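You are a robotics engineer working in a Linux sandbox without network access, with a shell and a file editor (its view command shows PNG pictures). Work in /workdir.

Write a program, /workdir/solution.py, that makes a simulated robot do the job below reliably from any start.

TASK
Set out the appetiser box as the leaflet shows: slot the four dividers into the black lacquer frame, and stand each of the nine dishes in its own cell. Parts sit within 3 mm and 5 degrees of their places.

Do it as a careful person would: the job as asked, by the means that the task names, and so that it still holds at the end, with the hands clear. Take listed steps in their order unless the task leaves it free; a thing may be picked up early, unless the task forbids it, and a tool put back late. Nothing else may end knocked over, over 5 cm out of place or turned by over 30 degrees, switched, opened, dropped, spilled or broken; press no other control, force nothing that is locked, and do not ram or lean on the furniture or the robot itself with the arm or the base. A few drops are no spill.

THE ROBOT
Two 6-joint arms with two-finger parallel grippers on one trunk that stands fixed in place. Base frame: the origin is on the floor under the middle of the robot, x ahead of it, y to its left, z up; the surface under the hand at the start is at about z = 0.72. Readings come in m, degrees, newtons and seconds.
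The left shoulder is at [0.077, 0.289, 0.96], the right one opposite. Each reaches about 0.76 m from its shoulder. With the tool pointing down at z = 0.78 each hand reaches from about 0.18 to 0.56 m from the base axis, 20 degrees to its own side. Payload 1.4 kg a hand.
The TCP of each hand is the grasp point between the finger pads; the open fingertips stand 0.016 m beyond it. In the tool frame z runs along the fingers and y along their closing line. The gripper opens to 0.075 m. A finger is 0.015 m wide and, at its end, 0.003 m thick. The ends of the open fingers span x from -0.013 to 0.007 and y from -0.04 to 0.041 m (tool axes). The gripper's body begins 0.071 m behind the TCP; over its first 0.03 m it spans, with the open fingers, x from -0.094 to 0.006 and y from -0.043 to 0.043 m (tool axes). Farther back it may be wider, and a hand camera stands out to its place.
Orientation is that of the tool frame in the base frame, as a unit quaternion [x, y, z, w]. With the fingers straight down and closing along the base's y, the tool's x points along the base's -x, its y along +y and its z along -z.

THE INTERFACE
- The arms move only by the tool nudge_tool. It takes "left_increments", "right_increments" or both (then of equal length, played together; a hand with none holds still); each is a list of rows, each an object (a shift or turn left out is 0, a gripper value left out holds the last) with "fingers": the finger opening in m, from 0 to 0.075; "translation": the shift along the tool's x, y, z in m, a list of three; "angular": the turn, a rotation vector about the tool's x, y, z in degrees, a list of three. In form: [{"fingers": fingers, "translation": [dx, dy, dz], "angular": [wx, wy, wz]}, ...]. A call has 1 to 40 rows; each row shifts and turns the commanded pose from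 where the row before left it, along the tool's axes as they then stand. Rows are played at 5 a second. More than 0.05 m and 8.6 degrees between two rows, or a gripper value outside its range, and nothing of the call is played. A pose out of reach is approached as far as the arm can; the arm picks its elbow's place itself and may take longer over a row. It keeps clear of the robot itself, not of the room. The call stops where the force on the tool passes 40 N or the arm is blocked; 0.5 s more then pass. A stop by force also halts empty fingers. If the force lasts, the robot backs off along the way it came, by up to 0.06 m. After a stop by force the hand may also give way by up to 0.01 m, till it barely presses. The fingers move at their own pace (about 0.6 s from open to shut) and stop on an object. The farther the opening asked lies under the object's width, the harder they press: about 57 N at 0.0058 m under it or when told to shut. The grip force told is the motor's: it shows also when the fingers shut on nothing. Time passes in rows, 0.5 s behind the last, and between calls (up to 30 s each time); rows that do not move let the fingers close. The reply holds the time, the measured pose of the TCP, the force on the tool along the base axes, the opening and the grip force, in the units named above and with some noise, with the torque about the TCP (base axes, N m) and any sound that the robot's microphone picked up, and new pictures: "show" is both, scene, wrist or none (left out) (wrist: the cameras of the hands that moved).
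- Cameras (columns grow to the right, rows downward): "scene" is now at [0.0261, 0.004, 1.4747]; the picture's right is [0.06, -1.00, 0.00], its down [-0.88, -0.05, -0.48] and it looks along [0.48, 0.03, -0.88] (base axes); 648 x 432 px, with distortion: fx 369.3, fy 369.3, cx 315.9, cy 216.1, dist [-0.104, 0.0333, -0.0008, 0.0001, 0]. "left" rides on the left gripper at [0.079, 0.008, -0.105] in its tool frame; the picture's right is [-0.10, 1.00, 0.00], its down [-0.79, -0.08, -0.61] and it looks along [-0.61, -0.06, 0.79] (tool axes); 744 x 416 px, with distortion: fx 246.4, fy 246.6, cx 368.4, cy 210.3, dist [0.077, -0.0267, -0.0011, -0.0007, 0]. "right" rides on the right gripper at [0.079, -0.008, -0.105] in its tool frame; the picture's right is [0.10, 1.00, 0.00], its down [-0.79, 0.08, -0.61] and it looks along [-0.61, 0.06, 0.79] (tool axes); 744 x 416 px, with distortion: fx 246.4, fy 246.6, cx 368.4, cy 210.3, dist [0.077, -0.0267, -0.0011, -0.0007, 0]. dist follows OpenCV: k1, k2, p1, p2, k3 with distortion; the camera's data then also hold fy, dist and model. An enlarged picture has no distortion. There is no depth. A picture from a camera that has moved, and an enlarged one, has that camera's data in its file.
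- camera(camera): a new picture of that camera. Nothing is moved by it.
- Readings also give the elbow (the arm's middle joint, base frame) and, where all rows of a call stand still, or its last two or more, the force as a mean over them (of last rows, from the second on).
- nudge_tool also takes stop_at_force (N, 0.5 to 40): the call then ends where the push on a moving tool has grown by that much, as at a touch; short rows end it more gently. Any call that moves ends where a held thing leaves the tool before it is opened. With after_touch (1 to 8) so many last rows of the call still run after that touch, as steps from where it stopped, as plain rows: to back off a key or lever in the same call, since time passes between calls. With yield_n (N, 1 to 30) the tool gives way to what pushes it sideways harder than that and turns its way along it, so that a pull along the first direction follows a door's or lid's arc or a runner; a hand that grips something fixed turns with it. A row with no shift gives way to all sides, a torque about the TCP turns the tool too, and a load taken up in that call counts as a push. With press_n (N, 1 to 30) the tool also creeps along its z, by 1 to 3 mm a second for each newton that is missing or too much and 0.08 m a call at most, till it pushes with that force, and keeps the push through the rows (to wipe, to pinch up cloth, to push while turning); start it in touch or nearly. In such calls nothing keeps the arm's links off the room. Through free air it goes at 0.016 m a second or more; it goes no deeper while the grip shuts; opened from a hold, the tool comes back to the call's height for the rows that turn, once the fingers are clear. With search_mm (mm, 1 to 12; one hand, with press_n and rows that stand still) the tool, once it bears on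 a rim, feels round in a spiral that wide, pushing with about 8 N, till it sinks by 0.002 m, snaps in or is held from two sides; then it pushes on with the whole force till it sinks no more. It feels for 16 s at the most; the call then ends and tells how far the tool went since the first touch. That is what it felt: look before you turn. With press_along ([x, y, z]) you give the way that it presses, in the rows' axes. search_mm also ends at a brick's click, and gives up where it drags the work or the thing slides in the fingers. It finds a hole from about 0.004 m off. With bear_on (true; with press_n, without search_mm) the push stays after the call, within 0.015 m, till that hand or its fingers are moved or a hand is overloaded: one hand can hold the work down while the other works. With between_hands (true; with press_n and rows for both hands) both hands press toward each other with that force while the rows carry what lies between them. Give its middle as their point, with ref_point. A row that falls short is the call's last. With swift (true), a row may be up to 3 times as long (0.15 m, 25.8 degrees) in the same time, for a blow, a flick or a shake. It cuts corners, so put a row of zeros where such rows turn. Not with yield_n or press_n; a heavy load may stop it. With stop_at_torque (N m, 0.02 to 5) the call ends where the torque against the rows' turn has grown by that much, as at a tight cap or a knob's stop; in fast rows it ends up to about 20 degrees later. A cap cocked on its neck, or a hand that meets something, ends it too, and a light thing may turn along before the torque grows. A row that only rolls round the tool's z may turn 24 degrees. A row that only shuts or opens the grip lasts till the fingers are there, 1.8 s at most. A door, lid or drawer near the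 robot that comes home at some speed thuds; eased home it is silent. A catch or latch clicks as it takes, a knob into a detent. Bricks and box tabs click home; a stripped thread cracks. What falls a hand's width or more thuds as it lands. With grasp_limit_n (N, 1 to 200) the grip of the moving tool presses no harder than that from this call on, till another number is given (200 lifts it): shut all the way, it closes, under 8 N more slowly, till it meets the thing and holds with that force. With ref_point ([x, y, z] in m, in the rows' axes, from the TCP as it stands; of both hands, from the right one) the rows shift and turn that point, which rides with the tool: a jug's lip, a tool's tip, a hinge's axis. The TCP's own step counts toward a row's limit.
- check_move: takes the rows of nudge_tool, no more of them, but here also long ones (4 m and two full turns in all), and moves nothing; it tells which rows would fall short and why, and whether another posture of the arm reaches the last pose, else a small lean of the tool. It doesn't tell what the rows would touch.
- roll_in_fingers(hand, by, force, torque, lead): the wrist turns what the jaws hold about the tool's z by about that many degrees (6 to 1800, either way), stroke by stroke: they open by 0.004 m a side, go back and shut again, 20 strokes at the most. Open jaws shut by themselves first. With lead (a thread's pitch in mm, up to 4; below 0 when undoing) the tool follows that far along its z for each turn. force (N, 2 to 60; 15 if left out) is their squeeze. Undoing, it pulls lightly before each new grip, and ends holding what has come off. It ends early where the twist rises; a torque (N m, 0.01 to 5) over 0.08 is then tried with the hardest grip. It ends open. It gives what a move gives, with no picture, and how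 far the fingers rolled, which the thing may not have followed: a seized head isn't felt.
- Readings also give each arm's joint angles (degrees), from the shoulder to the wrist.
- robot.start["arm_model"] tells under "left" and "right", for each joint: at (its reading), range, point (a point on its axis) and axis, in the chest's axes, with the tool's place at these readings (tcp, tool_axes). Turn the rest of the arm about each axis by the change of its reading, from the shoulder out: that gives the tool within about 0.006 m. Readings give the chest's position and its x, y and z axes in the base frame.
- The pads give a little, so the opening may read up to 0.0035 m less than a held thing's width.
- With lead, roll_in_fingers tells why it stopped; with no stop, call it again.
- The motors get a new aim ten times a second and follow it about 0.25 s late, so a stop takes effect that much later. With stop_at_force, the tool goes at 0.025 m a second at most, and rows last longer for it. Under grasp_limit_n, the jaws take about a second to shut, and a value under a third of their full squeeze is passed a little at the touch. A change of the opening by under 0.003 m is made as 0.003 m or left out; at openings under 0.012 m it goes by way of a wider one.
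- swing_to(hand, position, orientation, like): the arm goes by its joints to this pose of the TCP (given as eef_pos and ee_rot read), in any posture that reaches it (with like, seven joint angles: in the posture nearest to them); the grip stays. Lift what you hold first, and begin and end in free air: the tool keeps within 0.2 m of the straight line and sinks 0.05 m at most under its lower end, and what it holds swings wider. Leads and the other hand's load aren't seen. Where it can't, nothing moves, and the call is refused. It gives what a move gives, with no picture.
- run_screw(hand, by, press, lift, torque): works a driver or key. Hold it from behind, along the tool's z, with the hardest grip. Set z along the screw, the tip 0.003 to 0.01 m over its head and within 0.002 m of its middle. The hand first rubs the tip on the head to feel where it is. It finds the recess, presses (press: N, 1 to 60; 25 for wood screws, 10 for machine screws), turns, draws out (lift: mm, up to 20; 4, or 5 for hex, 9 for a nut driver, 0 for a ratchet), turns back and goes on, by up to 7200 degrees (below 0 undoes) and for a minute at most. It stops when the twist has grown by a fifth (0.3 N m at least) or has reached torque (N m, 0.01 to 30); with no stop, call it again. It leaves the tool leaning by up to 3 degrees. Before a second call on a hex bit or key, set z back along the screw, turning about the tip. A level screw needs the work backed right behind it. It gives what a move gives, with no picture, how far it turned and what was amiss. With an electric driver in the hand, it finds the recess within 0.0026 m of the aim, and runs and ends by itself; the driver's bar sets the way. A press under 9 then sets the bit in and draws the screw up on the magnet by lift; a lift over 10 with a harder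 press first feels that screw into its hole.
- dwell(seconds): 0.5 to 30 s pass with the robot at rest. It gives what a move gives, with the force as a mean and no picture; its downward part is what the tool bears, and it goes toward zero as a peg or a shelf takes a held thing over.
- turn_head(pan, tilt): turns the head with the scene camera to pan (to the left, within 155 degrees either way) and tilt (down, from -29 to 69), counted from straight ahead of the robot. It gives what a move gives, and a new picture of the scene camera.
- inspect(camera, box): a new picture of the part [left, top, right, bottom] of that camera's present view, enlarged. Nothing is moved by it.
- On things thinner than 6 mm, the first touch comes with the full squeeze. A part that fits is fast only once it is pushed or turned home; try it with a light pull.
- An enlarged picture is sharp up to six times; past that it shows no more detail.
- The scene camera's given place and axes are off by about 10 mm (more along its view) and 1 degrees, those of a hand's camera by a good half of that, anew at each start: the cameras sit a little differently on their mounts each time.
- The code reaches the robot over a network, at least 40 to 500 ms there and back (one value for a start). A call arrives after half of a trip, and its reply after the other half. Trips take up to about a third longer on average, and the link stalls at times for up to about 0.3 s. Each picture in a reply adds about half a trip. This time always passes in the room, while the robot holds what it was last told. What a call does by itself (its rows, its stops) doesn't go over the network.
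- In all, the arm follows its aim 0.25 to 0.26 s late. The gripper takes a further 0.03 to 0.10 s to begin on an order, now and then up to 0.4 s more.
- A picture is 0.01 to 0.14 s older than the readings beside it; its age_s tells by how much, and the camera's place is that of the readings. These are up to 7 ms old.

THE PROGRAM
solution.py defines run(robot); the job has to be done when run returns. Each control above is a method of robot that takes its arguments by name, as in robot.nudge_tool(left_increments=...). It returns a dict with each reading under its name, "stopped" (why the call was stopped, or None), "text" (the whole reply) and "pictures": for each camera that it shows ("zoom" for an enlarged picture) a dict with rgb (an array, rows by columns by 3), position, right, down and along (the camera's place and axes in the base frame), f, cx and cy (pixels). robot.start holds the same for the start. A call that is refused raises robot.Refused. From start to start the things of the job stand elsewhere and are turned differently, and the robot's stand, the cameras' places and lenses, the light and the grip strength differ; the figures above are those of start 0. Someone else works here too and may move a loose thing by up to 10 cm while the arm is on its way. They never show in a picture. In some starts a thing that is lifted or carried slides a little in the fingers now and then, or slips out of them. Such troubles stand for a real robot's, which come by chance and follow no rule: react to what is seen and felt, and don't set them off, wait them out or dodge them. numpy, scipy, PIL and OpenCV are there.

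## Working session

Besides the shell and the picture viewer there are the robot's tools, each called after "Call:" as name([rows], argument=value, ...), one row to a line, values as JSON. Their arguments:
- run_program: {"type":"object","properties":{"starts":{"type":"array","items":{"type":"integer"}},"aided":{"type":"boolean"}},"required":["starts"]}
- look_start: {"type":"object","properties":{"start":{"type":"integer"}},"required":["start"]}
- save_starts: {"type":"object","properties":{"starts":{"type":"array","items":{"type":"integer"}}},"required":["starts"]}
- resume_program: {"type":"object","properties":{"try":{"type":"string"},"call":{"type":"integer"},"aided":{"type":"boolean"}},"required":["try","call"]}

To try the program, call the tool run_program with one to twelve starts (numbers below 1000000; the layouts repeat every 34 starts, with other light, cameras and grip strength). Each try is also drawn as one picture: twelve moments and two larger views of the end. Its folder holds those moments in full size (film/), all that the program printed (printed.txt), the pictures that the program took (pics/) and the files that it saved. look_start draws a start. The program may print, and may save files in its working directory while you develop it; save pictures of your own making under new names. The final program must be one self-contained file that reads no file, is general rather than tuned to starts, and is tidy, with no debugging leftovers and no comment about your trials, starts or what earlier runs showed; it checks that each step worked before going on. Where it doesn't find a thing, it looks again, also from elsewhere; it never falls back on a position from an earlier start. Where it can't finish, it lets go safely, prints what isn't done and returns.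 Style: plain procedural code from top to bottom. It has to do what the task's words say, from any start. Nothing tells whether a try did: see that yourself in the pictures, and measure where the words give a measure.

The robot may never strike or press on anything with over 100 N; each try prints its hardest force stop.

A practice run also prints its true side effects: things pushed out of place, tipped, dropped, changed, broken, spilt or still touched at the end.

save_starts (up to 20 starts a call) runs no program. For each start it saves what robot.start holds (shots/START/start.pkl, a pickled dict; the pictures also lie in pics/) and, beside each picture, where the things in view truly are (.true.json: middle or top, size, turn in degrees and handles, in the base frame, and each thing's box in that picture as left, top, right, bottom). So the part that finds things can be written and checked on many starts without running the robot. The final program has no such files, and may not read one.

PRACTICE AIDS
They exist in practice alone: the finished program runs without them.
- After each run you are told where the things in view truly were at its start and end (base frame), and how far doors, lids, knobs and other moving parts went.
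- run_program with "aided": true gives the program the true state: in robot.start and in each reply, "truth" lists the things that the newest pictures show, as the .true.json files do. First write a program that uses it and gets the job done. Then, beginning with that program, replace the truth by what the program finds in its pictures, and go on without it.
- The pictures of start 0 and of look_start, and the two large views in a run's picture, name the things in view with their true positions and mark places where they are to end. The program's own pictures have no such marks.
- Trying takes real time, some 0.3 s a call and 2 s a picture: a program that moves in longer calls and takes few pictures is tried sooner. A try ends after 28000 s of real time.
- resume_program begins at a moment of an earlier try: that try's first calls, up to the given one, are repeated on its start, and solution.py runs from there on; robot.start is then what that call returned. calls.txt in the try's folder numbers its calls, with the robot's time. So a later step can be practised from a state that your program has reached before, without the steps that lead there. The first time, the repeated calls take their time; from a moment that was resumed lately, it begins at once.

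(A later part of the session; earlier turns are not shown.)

```bash
cd /workdir && cat tools/final.py; cat dev/p3_see.py dev/p4_things.py
```

```text
import glob,re,ast,sys
s=''.join(open(f).read() for f in sorted(glob.glob('/workdir/dev/p[0-9]_*.py')))
s=''.join(l for l in s.splitlines(True) if not re.match(r'\s*(note|debug|keep_case|keep_views)\(',l))
t=ast.parse(s)
open(sys.argv[1] if len(sys.argv)>1 else '/workdir/solution.py','w').write(s)
names=[n.id for n in ast.walk(t) if isinstance(n,ast.Name) and isinstance(n.ctx,ast.Load)]
for n in t.body:
    ids=[n.name] if isinstance(n,(ast.FunctionDef,ast.ClassDef)) else [x.id for x in ast.walk(n) if isinstance(x,ast.Name) and isinstance(x.ctx,ast.Store)] if isinstance(n,ast.Assign) else [a.asname or a.name for a in n.names] if isinstance(n,(ast.Import,ast.ImportFrom)) else []
    for i in ids:
        if i not in names and i!='run': print('unused',i)
    if isinstance(n,ast.FunctionDef):
        st={x.id for x in ast.walk(n) if isinstance(x,ast.Name) and isinstance(x.ctx,ast.Store)}|{a.arg for a in n.args.args}; ld={x.id for x in ast.walk(n) if isinstance(x,ast.Name) and isinstance(x.ctx,ast.Load)}
        for i in st-ld-{'_'}: print('unused in',n.name,i)
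import builtins
defs={x.id for x in ast.walk(t) if isinstance(x,ast.Name) and isinstance(x.ctx,ast.Store)}|{x.arg for x in ast.walk(t) if isinstance(x,ast.arg)}|{x.name for x in ast.walk(t) if isinstance(x,(ast.FunctionDef,ast.ClassDef,ast.ExceptHandler))}|{a.asname or a.name for x in ast.walk(t) if isinstance(x,(ast.Import,ast.ImportFrom)) for a in x.names}
print('undefined',set(names)-defs-set(dir(builtins)))
L=s.split('\n'); print(len(L),'lines;',sum(len(l)>120 for l in L),'over 120')
# ---------------------------------------------------------------- pictures

EDGE_BIAS = 0.5  # pixels by which blur may move all edges of a picture outward or inward


def make_view(picture, camera):
    axes = Rotation.from_matrix(np.array([picture["right"], picture["down"], picture["along"]]).T)
    return SimpleNamespace(
        camera=camera, pose=pose(picture["position"], axes.as_matrix()), rgb=picture["rgb"],
        tone=cv2.GaussianBlur(np.sqrt(picture["rgb"].astype(np.float32) + 4), (0, 0), 0.7),
        focal=np.array([picture["f"], picture.get("fy", picture["f"])]),
        centre=np.array([picture["cx"], picture["cy"]]), dist=picture.get("dist"),
        size=np.array(picture["rgb"].shape[1::-1]), hidden=np.zeros(picture["rgb"].shape[:2], np.uint8))


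def project(view, points):
    """Pixels of points that are given in the camera's axes."""
    xy = points[..., :2] / np.maximum(points[..., 2:], 1e-3)
    if view.dist is not None:
        k1, k2, p1, p2 = view.dist[:4]
        x, y = np.clip(xy[..., 0], -2, 2), np.clip(xy[..., 1], -2, 2)
        r2 = np.minimum(x * x + y * y, 3.2)
        xy = xy * (1 + k1 * r2 + k2 * r2 * r2)[..., None] + np.stack(
            [2 * p1 * x * y + p2 * (r2 + 2 * x * x), p1 * (r2 + 2 * y * y) + 2 * p2 * x * y], -1)
    return xy * view.focal + view.centre


def sample(image, pixels):
    pixels = pixels.astype(np.float32)
    return cv2.remap(image, pixels[..., 0], pixels[..., 1], cv2.INTER_LINEAR, borderMode=cv2.BORDER_REPLICATE)


def is_clear(view, pixels):
    inside = (pixels > 2).all(-1) & (pixels < view.size - 3).all(-1)
    column, row = np.moveaxis(np.clip(np.round(pixels), 0, view.size - 1).astype(int), -1, 0)
    return inside & (view.hidden[row, column] == 0)


def hide(view, points, margin):
    """Marks the convex hull of points (camera's axes) as covered."""
    pixels = np.clip(project(view, points[points[:, 2] > 0.01]), -5000, 5000)
    if len(pixels) > 2:
        hull = cv2.convexHull(np.round(pixels).astype(np.int32))
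        cv2.fillConvexPoly(view.hidden, hull, 1)
        cv2.polylines(view.hidden, [hull], True, 1, int(2 * margin + 1))


def edge(start, end, count, tint=(0, 0, 0)):
    """Points on a straight edge, each with the edge's direction and its tint.

    The tint is the colour mix that rises across the edge, from its left to its right as the eye
    sees it; with none, any change of colour counts.
    """
    start, end = np.array(start, float), np.array(end, float)
    points = start + ((np.arange(count) + 0.5) / count)[:, None] * (end - start)
    return np.hstack([points, np.tile(np.r_[(end - start) / norm(end - start), tint], (count, 1))])


def box_outline(low, high, eye, spacing, tint):
    """The silhouette of a box, anticlockwise as the eye sees it."""
    middle, half = np.add(low, high) / 2, np.subtract(high, low) / 2
    faces = [(normal, (eye - middle) @ normal > half @ np.abs(normal)) for normal in np.r_[np.eye(3), -np.eye(3)]]
    edges = []
    for front in [normal for normal, seen in faces if seen]:
        for back in [normal for normal, seen in faces if not seen and normal @ front == 0]:
            centre, reach = middle + (front + back) * half, np.cross(front, back) * (half - 0.0004)
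            edges.append(edge(centre - reach, centre + reach, max(8, int(2 * norm(reach) / spacing)), tint))
    return np.vstack(edges)


def edge_profiles(view, T, edges, span):
    """For each model point in view: the contrast along its normal, and how the pose shifts it there."""
    pixels = project(view, apply(T, edges[:, :3]))
    usable = (apply(T, edges[:, :3])[:, 2] > 0.02) & is_clear(view, pixels)
    (points, along, tints), pixels = np.hsplit(edges[usable], 3), pixels[usable]
    steps = np.arange(-span, span + 0.01, 0.25 if span < 8 else 0.5)
    if not len(points):
        return steps, np.zeros((0, len(steps))), np.zeros((0, 6))
    tangent = project(view, apply(T, points + 1e-5 * along)) - pixels
    normal = tangent[:, ::-1] * [-1, 1] / (norm(tangent, axis=1, keepdims=True) + 1e-12)
    slope = np.stack([((project(view, apply(T @ twist(1e-6 * e), points)) - pixels) * normal).sum(1) / 1e-6
                      for e in np.eye(6)], 1)
    line = pixels[:, None] + steps[None, :, None] * normal[:, None]
    change = sample(view.tone, line + normal[:, None]) - sample(view.tone, line - normal[:, None])
    contrast = np.where(tints.any(1)[:, None], np.maximum((change * tints[:, None]).sum(2), 0), norm(change, axis=2) / 1.5)
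    return steps, contrast * is_clear(view, line), slope


def search_edges(view, T, edges, cov, span):
    """Coarse stage: the likeliest pose near T, by drawing poses in ever narrower rounds."""
    steps, contrast, slope = edge_profiles(view, T, edges, span)
    if len(slope) < 8:
        return T
    strength = np.tanh(contrast / 3.5).astype(np.float32)
    random, prior = np.random.default_rng(0), inv(cov)
    mean, width = np.zeros(6), cov
    for blur in span * np.array([0.16, 0.11, 0.08, 0.05, 0.035, 0.025]):
        soft = cv2.GaussianBlur(strength, (0, 1), max(blur, 0.6) / (steps[1] - steps[0]))
        draws = random.multivariate_normal(mean, width, 1500, check_valid="ignore")
        index = np.round((draws @ slope.T + span) / (steps[1] - steps[0])).astype(int)
        score = (soft[np.arange(len(slope)), np.clip(index, 0, len(steps) - 1)].sum(1) / (soft.max() + 1e-6)
                 - 0.5 * ((draws @ prior) * draws).sum(1))
        best = draws[np.argsort(-score)[:50]]
        mean, width = best.mean(0), 1.3 * np.cov(best.T) + 1e-5 * cov
    return T @ twist(mean)


def refine_edges(views, T, guess, cov, outline):
    """Fine stage: robust least squares from T on the nearest edges."""
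    prior = np.eye(6 + len(views)) / EDGE_BIAS**2
    prior[:6, :6] = inv(cov)
    for span in (6, 3, 2):
        offsets, trust, rows = [], [], []
        for view, own in zip(views, np.eye(len(views))):
            steps, contrast, slope = edge_profiles(view, T, outline(inv(T)[:3, 3]), span)
            peak = np.clip((contrast * np.exp(-0.5 * (steps / span) ** 2)).argmax(1), 1, len(steps) - 2)
            before, top, after = (contrast[np.arange(len(peak)), peak + i] for i in (-1, 0, 1))
            vertex = np.clip(0.5 * (before - after) / np.minimum(before - 2 * top + after, -1e-6), -2, 2)
            offsets.append(steps[peak] + 0.25 * vertex)
            trust.append(np.tanh(top / 1.5) ** 2 * (top > 0.35))
            rows.append(np.hstack([slope, np.tile(own, (len(slope), 1))]))
        offsets, trust, slope = np.concatenate(offsets), np.concatenate(trust), np.vstack(rows)
        drift, change = np.r_[untwist(inv(guess) @ T), np.zeros(len(views))], np.zeros(len(prior))
        for round_ in range(8):
            miss = offsets - slope @ change
            weights = trust / (1 + (miss / max(0.5, span / 2 / (round_ + 1))) ** 2) ** 2 / 0.6**2
            weight = slope.T @ (slope * weights[:, None])
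            change = np.linalg.solve(weight + prior, slope.T @ (weights * offsets) - prior @ drift)
        T = T @ twist(change[:6])
    weight = weight[:6, :6] - weight[:6, 6:] @ inv((weight + prior)[6:, 6:]) @ weight[6:, :6]
    found = int(((np.abs(miss) < 0.8) & (trust > 0.1)).sum())
    drift = untwist(inv(guess) @ T)
    return SimpleNamespace(pose=T, weight=weight / max(1, found / 60), found=found, share=found / max(len(miss), 1),
                           merit=found - 0.5 * drift @ prior[:6, :6] @ drift)


def fit_edges(views, guess, cov, outline, spans=(45, 18)):
    """Fits the pose of a thing in the camera's axes to pictures taken from one place.

    outline(eye) gives the thing's visible edges. The result holds the pose, the weight of the
    evidence for it, and how many of the edge points in view were found where the pose puts them.
    """
    def search(T, first):
        for span in spans[first:]:
            T = search_edges(views[0], T, outline(inv(T)[:3, 3]), cov * (span / spans[0]) ** 2, span)
        return refine_edges(views, T, guess, cov, outline)

    fits = [search(guess, first) for first in range(len(spans) + 1)]
    if max(fits, key=lambda fit: fit.merit).share < 0.65:
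        draws = np.random.default_rng(0).multivariate_normal(np.zeros(6), cov / 2, 6, check_valid="ignore")
        fits += [search(guess @ twist(draw), 0) for draw in np.r_[draws, -draws]]
    return max(fits, key=lambda fit: fit.merit)


# ---------------------------------------------------------------- the fingers and the frame in pictures

GOLD, NOT_GOLD = (1.0, 0.3, -1.3), (0.0, 0.4, 0.6)
BAR_ON_BLACK = {"red": (-1.0, 0.2, 0.0), "pale": (-0.4, -0.4, -0.2)}
DISH_HULL = np.array([[radius * np.cos(angle), radius * np.sin(angle), height] for angle in np.arange(12) * np.pi / 6
                      for radius, height in ((0.022, 0.0), (0.029, 0.02), (0.029, 0.042))])
FINGER_CORNERS = np.array([  # in the tool's axes, y counted outward from the pad
    [0.0056, 0.0, 0.0160], [0.0071, 0.0026, 0.0158], [0.0106, 0.0055, -0.0164], [0.0133, 0.0197, -0.0580],
    [0.0137, 0.0, -0.0664], [-0.0049, 0.0, 0.0174], [-0.0422, 0.0, -0.0383], [0.0137, 0.0260, -0.0664]])


def finger_corners(width, side):
    return (FINGER_CORNERS + [0, width / 2, 0]) * [1, side, 1]


def finger_outline(width):
    edges = []
    for side in (-1, 1):
        corners = finger_corners(width, side)
        for a, b, count in ((0, 1, 3), (1, 2, 14), (2, 3, 16), (0, 4, 14), (5, 6, 24)):
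            edges.append(edge(corners[a], corners[a] + 0.85 * (corners[b] - corners[a]), count))
    return np.vstack(edges)


def box_corners(low, high):
    return np.array([[x, y, z] for x in (low[0], high[0]) for y in (low[1], high[1]) for z in (low[2], high[2])])


def hide_grippers(bot, view):
    room = inv(true_camera(bot, bot.state, view))
    for hand in SIDE:
        tool = inv(camera_on_tool(bot, bot.state, hand)) if hand == view.camera else room @ tool_now(bot, hand)
        margin = (3.5 if hand == view.camera else 2.0) * view.focal[0] / 246
        for side in (-1, 1):
            corners = finger_corners(opening(bot, hand), side)
            hide(view, apply(tool, corners[[0, 1, 2, 4, 5, 6]]), margin)
            hide(view, apply(tool, corners[[2, 3, 4, 6, 7]]), margin)
        if hand == view.camera:
            hide(view, apply(tool, box_corners([-0.03, -0.075, -0.12], [0.015, 0.075, -0.062])), margin)
        else:
            hide(view, apply(tool, box_corners([-0.094, -0.045, -0.2], [0.015, 0.045, -0.066])), margin)
            hide(view, apply(tool, box_corners([0.0, -0.02, -0.135], [0.1, 0.02, -0.095])), margin)


def look(bot, camera, box=None):
    """A new picture, enlarged if a box is given, with the grippers masked."""
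    if box is None:
        view = make_view(bot.robot.camera(camera=camera)["pictures"][camera], camera)
        bot.lens[camera] = view
    else:
        view = make_view(bot.robot.inspect(camera=camera, box=[int(v) for v in box])["pictures"]["zoom"], camera)
    hide_grippers(bot, view)
    if camera in SIDE:
        travel = norm(untwist(inv(bot.last_look[camera]) @ view.pose) * [1, 1, 1, 0.2, 0.2, 0.2])
        loosen(bot, PLAY[camera], PLAY_SIZE, keep=0.2 + 0.8 * np.exp(-travel / 0.03))
        bot.last_look[camera] = view.pose
    return view


def look_at(bot, camera, points, margin=12):
    """A picture enlarged on some points of the room."""
    lens = bot.lens[camera]
    view = lens if camera == "scene" else SimpleNamespace(
        camera=camera, pose=read_pose(bot.reply, camera) @ bot.mount[camera])
    pixels = np.clip(project(lens, apply(inv(true_camera(bot, bot.state, view)), points)), 0, lens.size)
    low, high = pixels.min(0) - margin, pixels.max(0) + margin
    size = np.clip(((high - low) / lens.size).max(), 0.2, 1.0) * lens.size
    corner = np.clip((low + high - size) / 2, 0, lens.size - size)
    return look(bot, camera, np.r_[corner, corner + size])


def calibrate_fingers(bot, view):
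    """Learns from the open fingers in the picture how the camera sits on the hand."""
    hand = view.camera

    def predict(state):
        return inv(camera_on_tool(bot, state, hand))

    bare = SimpleNamespace(**{**vars(view), "hidden": np.zeros_like(view.hidden)})
    guess, H = slopes(predict, bot.state)
    fit = fit_edges([bare], guess, H @ bot.cov @ H.T + spread(0.001, 0.2),
                    lambda eye: finger_outline(opening(bot, hand)), (30, 10))
    if fit.share > 0.8:
        learn(bot, predict, fit)
    return fit.share > 0.8


def see(bot, views, place, outline, least, slack=None, spans=(45, 18)):
    """Fits a thing whose pose is place(state), and learns from it if enough of its edges are there.

    least is the count and the share of edge points that must be found. slack names a part of the
    state and how far it may have jumped since the last look.
    """
    def predict(state):
        return inv(true_camera(bot, state, views[0])) @ place(state)

    def surprise(cov):
        miss = untwist(inv(guess) @ fit.pose)
        return np.sqrt(miss @ inv(cov + inv(fit.weight + inv(spread(1.0, 90)))) @ miss)

    guess, H = slopes(predict, bot.state)
    expected, jump = H @ bot.cov @ H.T + spread(0.0003, 0.1), np.zeros_like(bot.cov)
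    fit = fit_edges(views, guess, 2 * expected, outline, spans)
    if slack is not None:
        jump[slack[0], slack[0]] = np.diag(np.square(slack[1]))
        wide = fit_edges(views, guess, 2 * expected + H @ jump @ H.T, outline, spans)
        fit = wide if wide.found > 1.15 * fit.found else fit
    debug(views, fit, outline, (surprise(expected), surprise(expected + H @ jump @ H.T)), guess, expected, H @ jump @ H.T, spans)
    if fit.found < least[0] or fit.share < least[1] or surprise(expected + H @ jump @ H.T) > 6.5:
        return False
    if surprise(expected) > 4.0:
        bot.cov += jump
    learn(bot, predict, fit)
    return True


def frame_outline(eye, seated):
    """The walls with their gold line, and the far upper edge of each divider that is in.

    Seen at a grazing angle a wall mirrors the table, and only its upper edge shows.
    """
    edges = []
    for quarter in range(4):
        turn = turned(90 * quarter)
        facing = (eye @ turn[:, 0] - FRAME_HALF) / eye[2]
        lines = [(FRAME_HALF, FRAME_TOP, 30 if facing > 0.33 else 70, 1, NOT_GOLD)]
        if facing < 0:
            lines += [(FRAME_INNER, FRAME_TOP, 20, 1, NOT_GOLD)]
        if facing > 0.2:
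            lines += [(FRAME_HALF, GOLD_LINE[1], 30, 1, GOLD), (FRAME_HALF, GOLD_LINE[0], 30, -1, GOLD)]
        if facing > 0.33:
            lines += [(FRAME_HALF, FRAME_FOOT, 60, 1, NOT_GOLD)]
        for half, height, count, way, tint in lines:
            ends = np.array([[half, end * way * (half - 0.003), height] for end in (-1, 1)])
            edges.append(edge(*(ends @ turn.T), count, tint))
    for colour, turn, offset in seated:
        far = np.sign(offset - eye @ turned(turn)[:, 1])
        ends = np.array([[end * far, offset + far * BAR_THICK / 2, FRAME_TOP] for end in (0.105, -0.105)])
        edges.append(edge(*(ends @ turned(turn).T), 70, BAR_ON_BLACK[colour]))
    return np.vstack(edges)


def frame_corners(bot):
    return apply(on_table(bot.state[FRAME]), box_corners([-0.12, -0.12, 0], [0.12, 0.12, 0.05]))


def see_frame(bot, views, carried=None, share=0.5):
    """Locates the frame by what the dishes, a carried one too, leave in sight of it."""
    room = inv(true_camera(bot, bot.state, views[0]))
    dishes = [on_table(np.r_[spot, 0], foot_height(bot, spot)) for spot in bot.dishes.values()]
    views = [SimpleNamespace(**{**vars(view), "hidden": view.hidden.copy()}) for view in views]
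    for view in views:
        for T in dishes + ([] if carried is None else [carried]):
            hide(view, apply(room @ T, DISH_HULL), 1)
    return see(bot, views, lambda state: on_table(state[FRAME]), lambda eye: frame_outline(eye, bot.seated),
               (60, share), (FRAME, (0.004, 0.004, 0.03)))
```

```bash
cd /workdir && cat dev/p5_bars.py dev/p6_survey.py
```

```text
# ---------------------------------------------------------------- the dividers

# Each slot is a colour, the turn of the divider in the frame and how far to its left the groove lies.
SLOTS = [("red", -90, GROOVE), ("red", -90, -GROOVE), ("pale", 0, -GROOVE), ("pale", 0, GROOVE)]
BAR_TINT = {"red": (-1.0, 0.7, 0.3), "pale": (-0.2, -0.4, -0.4)}
RACK_FOOT, RACK_SLOT = 0.004, 0.004
WALL = FRAME_TOP - FRAME_FLOOR
BAR_GRIP = tool_pose([0.052, 0.0, 0.025], tilt=6)
TOE_BOX = {"left": (230, 0, 478, 139), "right": (258, 0, 506, 139)}
BAR_SLIDE = np.array([0.008, 0.0001, 0.004, 0.001, 0.07, 0.001])


def bar_outline(eye, colour, foot=0.0):
    """A divider's origin is the middle of the lower edge of the end under the camera, its toe."""
    return box_outline([0, -BAR_THICK / 2, foot], [2 * BAR_HALF, BAR_THICK / 2, BAR_HEIGHT], eye, 0.002, BAR_TINT[colour])


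def bar_top(eye, colour):
    edges = bar_outline(eye, colour)
    return edges[(edges[:, 2] > BAR_HEIGHT - 1e-4) & (np.abs(edges[:, 3]) > 0.9)]


def see_racked_bar(bot, hand, colour):
    views = [look(bot, hand), look(bot, hand, TOE_BOX[hand])]
    calibrate_fingers(bot, views[0])
    if not see(bot, views, lambda state: on_table(state[TARGET], RACK_FOOT),
               lambda eye: bar_outline(eye, colour, RACK_SLOT), (60, 0.5)):
        raise Trouble(f"the {colour} divider is not where it was")


def see_held_bar(bot, hand, views, colour, whole=True):
    """Once its ends are down between the walls, only the divider's upper edge tells where it is."""
    reading, outline = read_pose(bot.reply, hand), bar_outline if whole else bar_top
    return see(bot, views, lambda state: true_tool(state, hand, reading) @ in_hand(bot, state),
               lambda eye: outline(eye, colour), (25 if whole else 15, 0.4), (HELD, BAR_SLIDE * [whole, 1, 1, 1, 1, 1]), (60, 20))


def holds_bar(bot):
    return bot.bar_hand is not None and 0.0015 < opening(bot, bot.bar_hand) < 0.008


def check_bar_held(bot):
    if not holds_bar(bot):
        raise Trouble("the divider is not in the fingers")


def close_on_bar(bot, hand, bar):
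    seen = inv(bar) @ tool_now(bot, hand)
    bot.grasp = inv(tool_pose([seen[0, 3], 0.0, seen[2, 3]], tilt=tool_angles(seen)[1]))
    assume(bot, HELD, 0.0, [0.001, 0.0003, 0.001, 0.005, 0.007, 0.004])
    bot.bar_hand = hand
    grip(bot, hand, 0.0, grasp_limit_n=200)
    check_bar_held(bot)


def lift_bar(bot, hand, bar):
    bot.bar_from = bar
    close_on_bar(bot, hand, bar)
    carry(bot, hand, shifted(bar, 0.012 * UP), shifted(bar, 0.065 * UP), step=0.01)
    check_bar_held(bot)


def take_racked_bar(bot, hand, colour, middle):
    assume(bot, TARGET, np.r_[apply(on_table(middle), [-BAR_HALF, 0, 0])[:2], middle[2]], [0.007, 0.006, 0.025])
    travel(bot, hand, shifted(on_table(bot.state[TARGET], RACK_FOOT) @ BAR_GRIP, 0.07 * UP), 0.04)
    for height in (0.03, 0.0):
        move(bot, hand, shifted(on_table(bot.state[TARGET], RACK_FOOT) @ BAR_GRIP, height * UP), step=0.01)
        see_racked_bar(bot, hand, colour)
    lift_bar(bot, hand, on_table(bot.state[TARGET], RACK_FOOT))


def seat_pose(state, slot):
    _, turn, offset = slot
    return on_table(state[FRAME]) @ pose(rotation=turned(turn)) @ pose([-BAR_HALF, offset, FRAME_FLOOR])


def steer_bar(bot, hand, seat, *places, step=0.01):
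    """A place is the toe's x, y and z from its seat, and the divider's yaw, tilt and roll."""
    carry(bot, hand, *[seat @ pose(p[:3], turned(*p[3:])) for p in places], step=step)
    check_bar_held(bot)


def watch_frame(bot, hand):
    """Puts the idle hand where its camera sees the frame from the side."""
    yaw = -65 * SIDE[hand]
    centre = on_table(bot.state[FRAME], 0.225)[:3, 3]
    travel(bot, hand, tool_pose(centre - 0.235 * turned(yaw)[:, 0], yaw, 33), 0.075)


def side_view(bot, hand):
    view = look_at(bot, hand, frame_corners(bot))
    if not see_frame(bot, [view]):
        raise Trouble("the frame is not where it was")
    return view


def measure_bar(bot, hand, slot, in_air=False):
    """The place of the held divider, from both hands' cameras."""
    own = [look(bot, hand, TOE_BOX[hand]), look(bot, hand)]
    see_frame(bot, own[::-1])
    side = side_view(bot, OTHER[hand])
    bot.cov[HELD, HELD] += np.diag(np.square(BAR_SLIDE * [in_air, 1, 1, 1, 1, 1])) / 100
    seen = [see_held_bar(bot, hand, views, slot[0], in_air) for views in ([side], own)]
    if not any(seen):
        raise Trouble("the held divider can't be made out")
    T = inv(seat_pose(bot.state, slot)) @ held_now(bot, hand)
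    place = np.r_[T[:3, 3], tool_angles(T @ pose(rotation=FINGERS_DOWN))]
    note('   bar', mm(place), 'held', mm(np.r_[bot.state[HELD][:3], np.degrees(bot.state[HELD][3:])]), [int(x) for x in seen + [in_air]], bot.reply[hand + '_ft_force'])
    return place


def feel_in(bot, hand, seat, start, end, swing, rock=0.0):
    """Eases the divider from one place to another, swinging to and fro and rocked so that its low corner leads."""
    phase = np.linspace(0, 4 * np.pi, 38)
    places = np.linspace(start, end, len(phase)) + np.outer(np.sin(phase), swing)
    places[:-1, 5] -= rock * np.cos(phase[:-1])
    steer_bar(bot, hand, seat, *places)


def rack_bar(bot, hand):
    """Stands the held divider back where it was taken from and lets go."""
    travel(bot, hand, shifted(bot.bar_from, 0.03 * UP) @ inv(in_hand(bot, bot.state)))
    feel_in(bot, hand, bot.bar_from, [0, 0, 0.008, 0, 2, 0], [0, 0, -0.003, 0, 0, 0], [0, 0.003, 0, 0, 0, 0])
    grip(bot, hand, 0.024)
    bot.bar_hand = None
    rise(bot, hand)


def let_go_of_bar(bot, hand, slot, home):
    """Opens the fingers and tells whether the divider sits. If not, it is gripped anew as it lies."""
    def lying(state):
        return seat_pose(state, slot) @ twist(state[HELD])

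    held = inv(seat_pose(bot.state, slot)) @ held_now(bot, hand)
    grip(bot, hand, 0.02)
    side = side_view(bot, OTHER[hand])
    assume(bot, HELD, 0.0 if home else [0, 0, held[2, 3] / 2, 0, -0.075, 0], [0.0005, 0.0003, 0.008, 0.01, 0.05, 0.001 if home else 0.01])
    seen = see(bot, [side], lying, lambda eye: bar_top(eye, slot[0]), (30, 0.5), None, (40, 15))
    ends = apply(twist(bot.state[HELD]), [[0, 0, 0], [2 * BAR_HALF, 0, 0]])[:, 2]
    note('   home', seen, (1000 * ends).round(1), bot.reply[hand + '_ft_force'])
    if seen and ends.max() < 0.0055:
        return True
    move(bot, hand, lying(bot.state) @ BAR_GRIP, step=0.005)
    close_on_bar(bot, hand, lying(bot.state))
    return False


def insert_bar(bot, hand, slot):
    """The toe sideways into its groove, the other end down into its own, then home; tells whether it sits."""
    def seat(trim=0.0):
        return seat_pose(bot.state, slot) @ pose([0, trim, 0])

    depth, trim = WALL - 0.009, 0.0
    steer_bar(bot, hand, seat(), [0.01, 0, depth + 0.05, 0, 10, 0], [0.01, 0, depth + 0.02, 0, 10, 0], step=0.03)
    measure_bar(bot, hand, slot, True)
    for size, rock in ((0.003, 0), (0.0045, 0), (0.006, 4), (0.003, 4), (0.0075, 0)):
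        steer_bar(bot, hand, seat(trim), [0.01, 0, depth, 0, 10, 0], step=0.004)
        feel_in(bot, hand, seat(trim), [0.004, 0, depth, 0, 10, 0], [-0.003, 0, depth, 0, 10, 0], [0, size, 0, 0, 0, 0], rock)
        place = measure_bar(bot, hand, slot)
        if place[0] < 0.0028:
            break
        trim -= 0.5 * np.clip(place[1], -0.005, 0.005)
    else:
        return False
    steer_bar(bot, hand, seat(trim), [-0.004, 0, depth, 0, 7, 0], [-0.004, 0, depth, 0, 4, 0], step=0.002)
    for size, tilt, push in ((1.2, 3.0, 0.005), (1.7, 1.5, 0.007), (2.2, 1.5, 0.009)):
        feel_in(bot, hand, seat(trim), [-push, 0, depth, 0, tilt, 0], [-push, 0, depth, 0, -0.5, 0], [0, 0, 0, size, 0, 0], 4)
        place = measure_bar(bot, hand, slot)
        if place[2] + 2 * BAR_HALF * max(0, np.sin(np.radians(place[4]))) < WALL - 0.004:
            break
    else:
        return let_go_of_bar(bot, hand, slot, False)
    for _ in range(2):
        feel_in(bot, hand, seat(), [0, 0, 0.012, 0, 0, 0], [0, 0, -0.003, 0, -0.5, 0], [0.003, 0, 0, 0, 0, 0])
        if let_go_of_bar(bot, hand, slot, True):
            return True
    return False


def set_bar(bot, slot):
    """One hand, as a rule the left on the rack's side, sets a divider while the other one watches."""
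    colour, turn, offset = slot
    if bot.bar_hand is None and bot.bar_tries and bot.before is not None:
        rescue_bar(bot, colour)
    hand = bot.bar_hand or "left"
    if hand == "right" and turn:
        slot = colour, -turn, -offset
    watch_frame(bot, OTHER[hand])
    side_view(bot, OTHER[hand])
    if bot.bar_hand is None:
        bot.bar_tries += 1
        if not bot.bars[colour]:
            raise Trouble(f"no {colour} divider is to be seen in the rack")
        take_racked_bar(bot, hand, colour, min(bot.bars[colour], key=lambda middle: middle[1]))
    for _ in range(4):
        if insert_bar(bot, hand, slot):
            bot.seated.append(slot)
            bot.bar_hand, bot.bar_tries = None, 0
            return
        carry(bot, hand, shifted(held_now(bot, hand), 0.035 * UP), step=0.005)
    raise Trouble(f"the {colour} divider won't go into its grooves")


# ---------------------------------------------------------------- finding things on the table

CELL = 0.002
GRID = np.stack(np.meshgrid(np.arange(0.10, 0.90, CELL), np.arange(-0.68, 0.68, CELL), indexing="ij"), -1)
SHADE_RED_YELLOW = np.array([[1 / 3, 1 / 3, 1 / 3], [1, -1, 0], [0.5, 0.5, -1]])
DISH_COLOURS = {  # lightness, redness and yellowness of the food, then of the bowl; in the leaflet's order
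    "edamame": (-0.58, -0.47, 0.43, -0.23, -0.10, -0.10),
    "tofu": (0.22, -0.08, -0.12, -0.90, -0.20, -0.55),
    "pumpkin": (-0.72, 0.36, 1.18, -1.15, -0.22, 0.33),
    "black bean": (-1.33, 0.06, -0.07, -0.77, 0.13, 0.71),
    "radish": (0.18, -0.04, -0.12, -0.83, 0.41, 0.21),
    "roe": (-0.81, 0.86, 0.90, -1.38, 0.51, 0.40),
    "omelette": (-0.39, 0.14, 0.88, -1.18, 0.31, 0.47),
    "cucumber": (-0.12, -0.19, 0.17, -0.63, 0.19, 0.01),
    "plum": (-0.76, 0.73, 0.11, -0.85, -0.50, -0.38)}
BAR_ON_CORK = {"red": [(0, 4, -2)], "pale": [(5, 0, 0), (0, -6, -3)]}  # mixes of those in which a divider stands out


def top_view(bot, view, height):
    """The picture laid onto a level plane over the table, in log colours less the table's own."""
    points = apply(inv(true_camera(bot, bot.state, view)), np.dstack([GRID, np.full(GRID.shape[:2], TABLE + height)]))
    pixels = project(view, points)
    valid = is_clear(view, pixels) & (norm(points[..., :2], axis=2) < 1.75 * points[..., 2])
    colours = sample(np.log(view.rgb.astype(np.float32) + 10), pixels)
    middle = valid & (np.abs(GRID - [0.55, 0]) < [0.24, 0.56]).all(2)
    bright = colours[middle] if middle.any() else colours[0]
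    bright = bright[bright.sum(1) >= np.percentile(bright.sum(1), 35)]
    return (colours - np.median(bright, 0)) * valid[..., None], valid


def peaks(score, least, apart):
    """Grid indices of the local maxima, best first."""
    size = 2 * int(apart / CELL) + 1
    found = np.argwhere((score > least) & (score == cv2.dilate(score, np.ones((size, size)))))
    return tuple(found[np.argsort(-score[tuple(found.T)])].T)


def ring_mean(image, inner, outer):
    reach = int(outer / CELL) + 1
    radius = CELL * np.hypot(*np.mgrid[-reach:reach + 1, -reach:reach + 1])
    ring = np.float32((radius >= inner) & (radius <= outer))
    return cv2.filter2D(np.float32(image), -1, ring / ring.sum())


def strip_means(image, turn, length, width, offsets):
    """For each place, the means over turned strips that lie at offsets (along, across) from it."""
    axes, reach = turned(turn)[:2, :2], int(length / 2 / CELL) + 3
    local = CELL * np.moveaxis(np.mgrid[-reach:reach + 1, -reach:reach + 1], 0, -1) @ axes
    strip = np.clip(([length / 2, width / 2] - np.abs(local)) / CELL + 0.5, 0, 1).prod(2)
    mean = cv2.filter2D(np.float32(image), -1, strip / strip.sum())
    return [cv2.warpAffine(mean, np.c_[np.eye(2), -(axes @ offset)[::-1] / CELL], mean.shape[::-1]) for offset in offsets]


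def roundness(colours):
    """For each place, how well the colour edges around it follow a dish's rim: 1 at best, 0 by chance."""
    gx, gy = (cv2.Sobel(colours, -1, *order, scale=1 / 8) for order in ((0, 1), (1, 0)))
    energy = (gx * gx + gy * gy).sum(2) + 0.06**2
    x, y = CELL * np.mgrid[-15:16, -15:16]
    ring = np.exp(-0.5 * ((np.hypot(x, y) - 0.0235) / 0.0025) ** 2 + 2j * np.arctan2(y, x))
    ring /= np.abs(ring).sum()
    return (cv2.filter2D((gx * gx - gy * gy).sum(2) / energy, -1, ring.real)
            + cv2.filter2D(2 * (gx * gy).sum(2) / energy, -1, ring.imag))


def colour_distance(seen, colours):
    """In standard deviations, allowing for shade and its warmth, for contrast and for how much of the bowl shows."""
    colours = np.array(colours)
    ways = np.array([2 * (0.3, 0, 0), 2 * (-0.1, 0.04, 0.1), 0.12 * colours, 0.2 * colours * [0, 0, 0, 0, 1, 1]])
    cov = ways.T @ ways + np.diag(np.square([0.10, 0.04, 0.06, 0.14, 0.05, 0.07]))
    return np.sqrt((((seen - colours) @ inv(cov)) * (seen - colours)).sum(1))


def find_dishes(bot, view, foot=0.0):
    """The dishes that the picture shows: for each name, where it stands and how sure that is."""
    colours, valid = top_view(bot, view, foot + DISH_RIM)
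    round_ = roundness(colours) * (ring_mean(valid, 0, 0.028) > 0.8)
    spots = peaks(round_, 0.3, 0.024)
    seen = np.hstack([ring_mean(colours, *ring)[spots] @ SHADE_RED_YELLOW.T for ring in ((0, 0.014), (0.019, 0.025))])
    sure = np.array([12 * round_[spots] - colour_distance(seen, c) for c in DISH_COLOURS.values()])
    names = list(DISH_COLOURS)
    return {names[i]: (GRID[spots][j], sure[i, j])
            for i, j in zip(*linear_sum_assignment(-np.maximum(sure, 0))) if sure[i, j] > 1.4}


def find_frame(bot, view):
    """The x, y and turn of the dark square, or None."""
    colours, valid = top_view(bot, view, FRAME_TOP / 2)
    dark = np.clip(-colours.mean(2) - 0.5, 0, 1) + 0.5 * ~valid
    turns, scores = np.arange(-45, 45, 3), []
    for turn in turns:
        sides = []
        for wall in (turn, turn + 90):
            a, b, c, d = strip_means(dark, wall, 0.21, 0.014, [(0, -0.138), (0, -0.104), (0, 0.104), (0, 0.138)])
            sides += [b - a, c - d]
        scores.append(np.mean(sides, 0) + np.min(sides, 0))
    turn, *spot = np.unravel_index(np.argmax(scores), np.shape(scores))
    return np.r_[GRID[tuple(spot)], np.radians(turns[turn])] if np.max(scores) > 0.7 else None


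def find_bars(bot, view, colour):
    """The x, y and turn of the middle of each divider of that colour that stands in the cork rack."""
    colours = top_view(bot, view, BAR_HEIGHT)[0] @ SHADE_RED_YELLOW.T
    turns, scores = np.arange(-12, 13, 2), []
    for turn in turns:
        strips = [strip_means(colours @ mix, turn, 0.02, 0.004, [(0, 0), (0, 0.012), (0, -0.012)]) for mix in BAR_ON_CORK[colour]]
        ridge = np.clip(np.min([line - np.maximum(left, right) for line, left, right in strips], 0), 0, 1)
        whole, = strip_means(ridge, turn, 2 * BAR_HALF, 0.002, [(0, 0)])
        ahead, behind = strip_means(ridge, turn, 0.03, 0.002, [(BAR_HALF + 0.02, 0), (-BAR_HALF - 0.02, 0)])
        scores.append(whole - 0.25 * (ahead + behind))
    score, turn, bars = np.max(scores, 0), turns[np.argmax(scores, 0)], []
    score *= gaps(flat(GRID.reshape(-1, 2)), frame_prism(bot.state[FRAME])).reshape(score.shape) > 0
    for spot in zip(*peaks(score, 0.7, 0.02)):
        if all(np.abs((GRID[spot] - bar[:2]) @ turned(turn[spot])[:2, :2] / [0.22, 0.04]).max() > 1 for bar in bars):
            bars.append(np.r_[GRID[spot], np.radians(turn[spot])])
    return bars


def find_table_edge(bot, view, nearest):
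    """How far ahead the table begins: the first long edge on this side of the nearest thing on it."""
    colours = top_view(bot, view, 0.0)[0][:, np.abs(GRID[0, :, 1]) < 0.4]
    contrast = np.median(norm(colours[8:] - colours[:-8], axis=2), axis=1)
    edges = GRID[:-8, 0, 0][(contrast > 0.6) & (GRID[:-8, 0, 0] < nearest)]
    return edges.max() if len(edges) else nearest


def is_bare(colours):
    return (np.abs(cv2.blur(colours, (3, 3))) < [0.7, 0.15, 0.25]).all(2)


def find_bare_table(bot, view):
    """For each place, whether the picture shows that a dish would stand on bare table there."""
    colours, valid = top_view(bot, view, 0.0)
    return ring_mean(valid & is_bare(colours @ SHADE_RED_YELLOW.T), 0, 0.04) > 0.99
```

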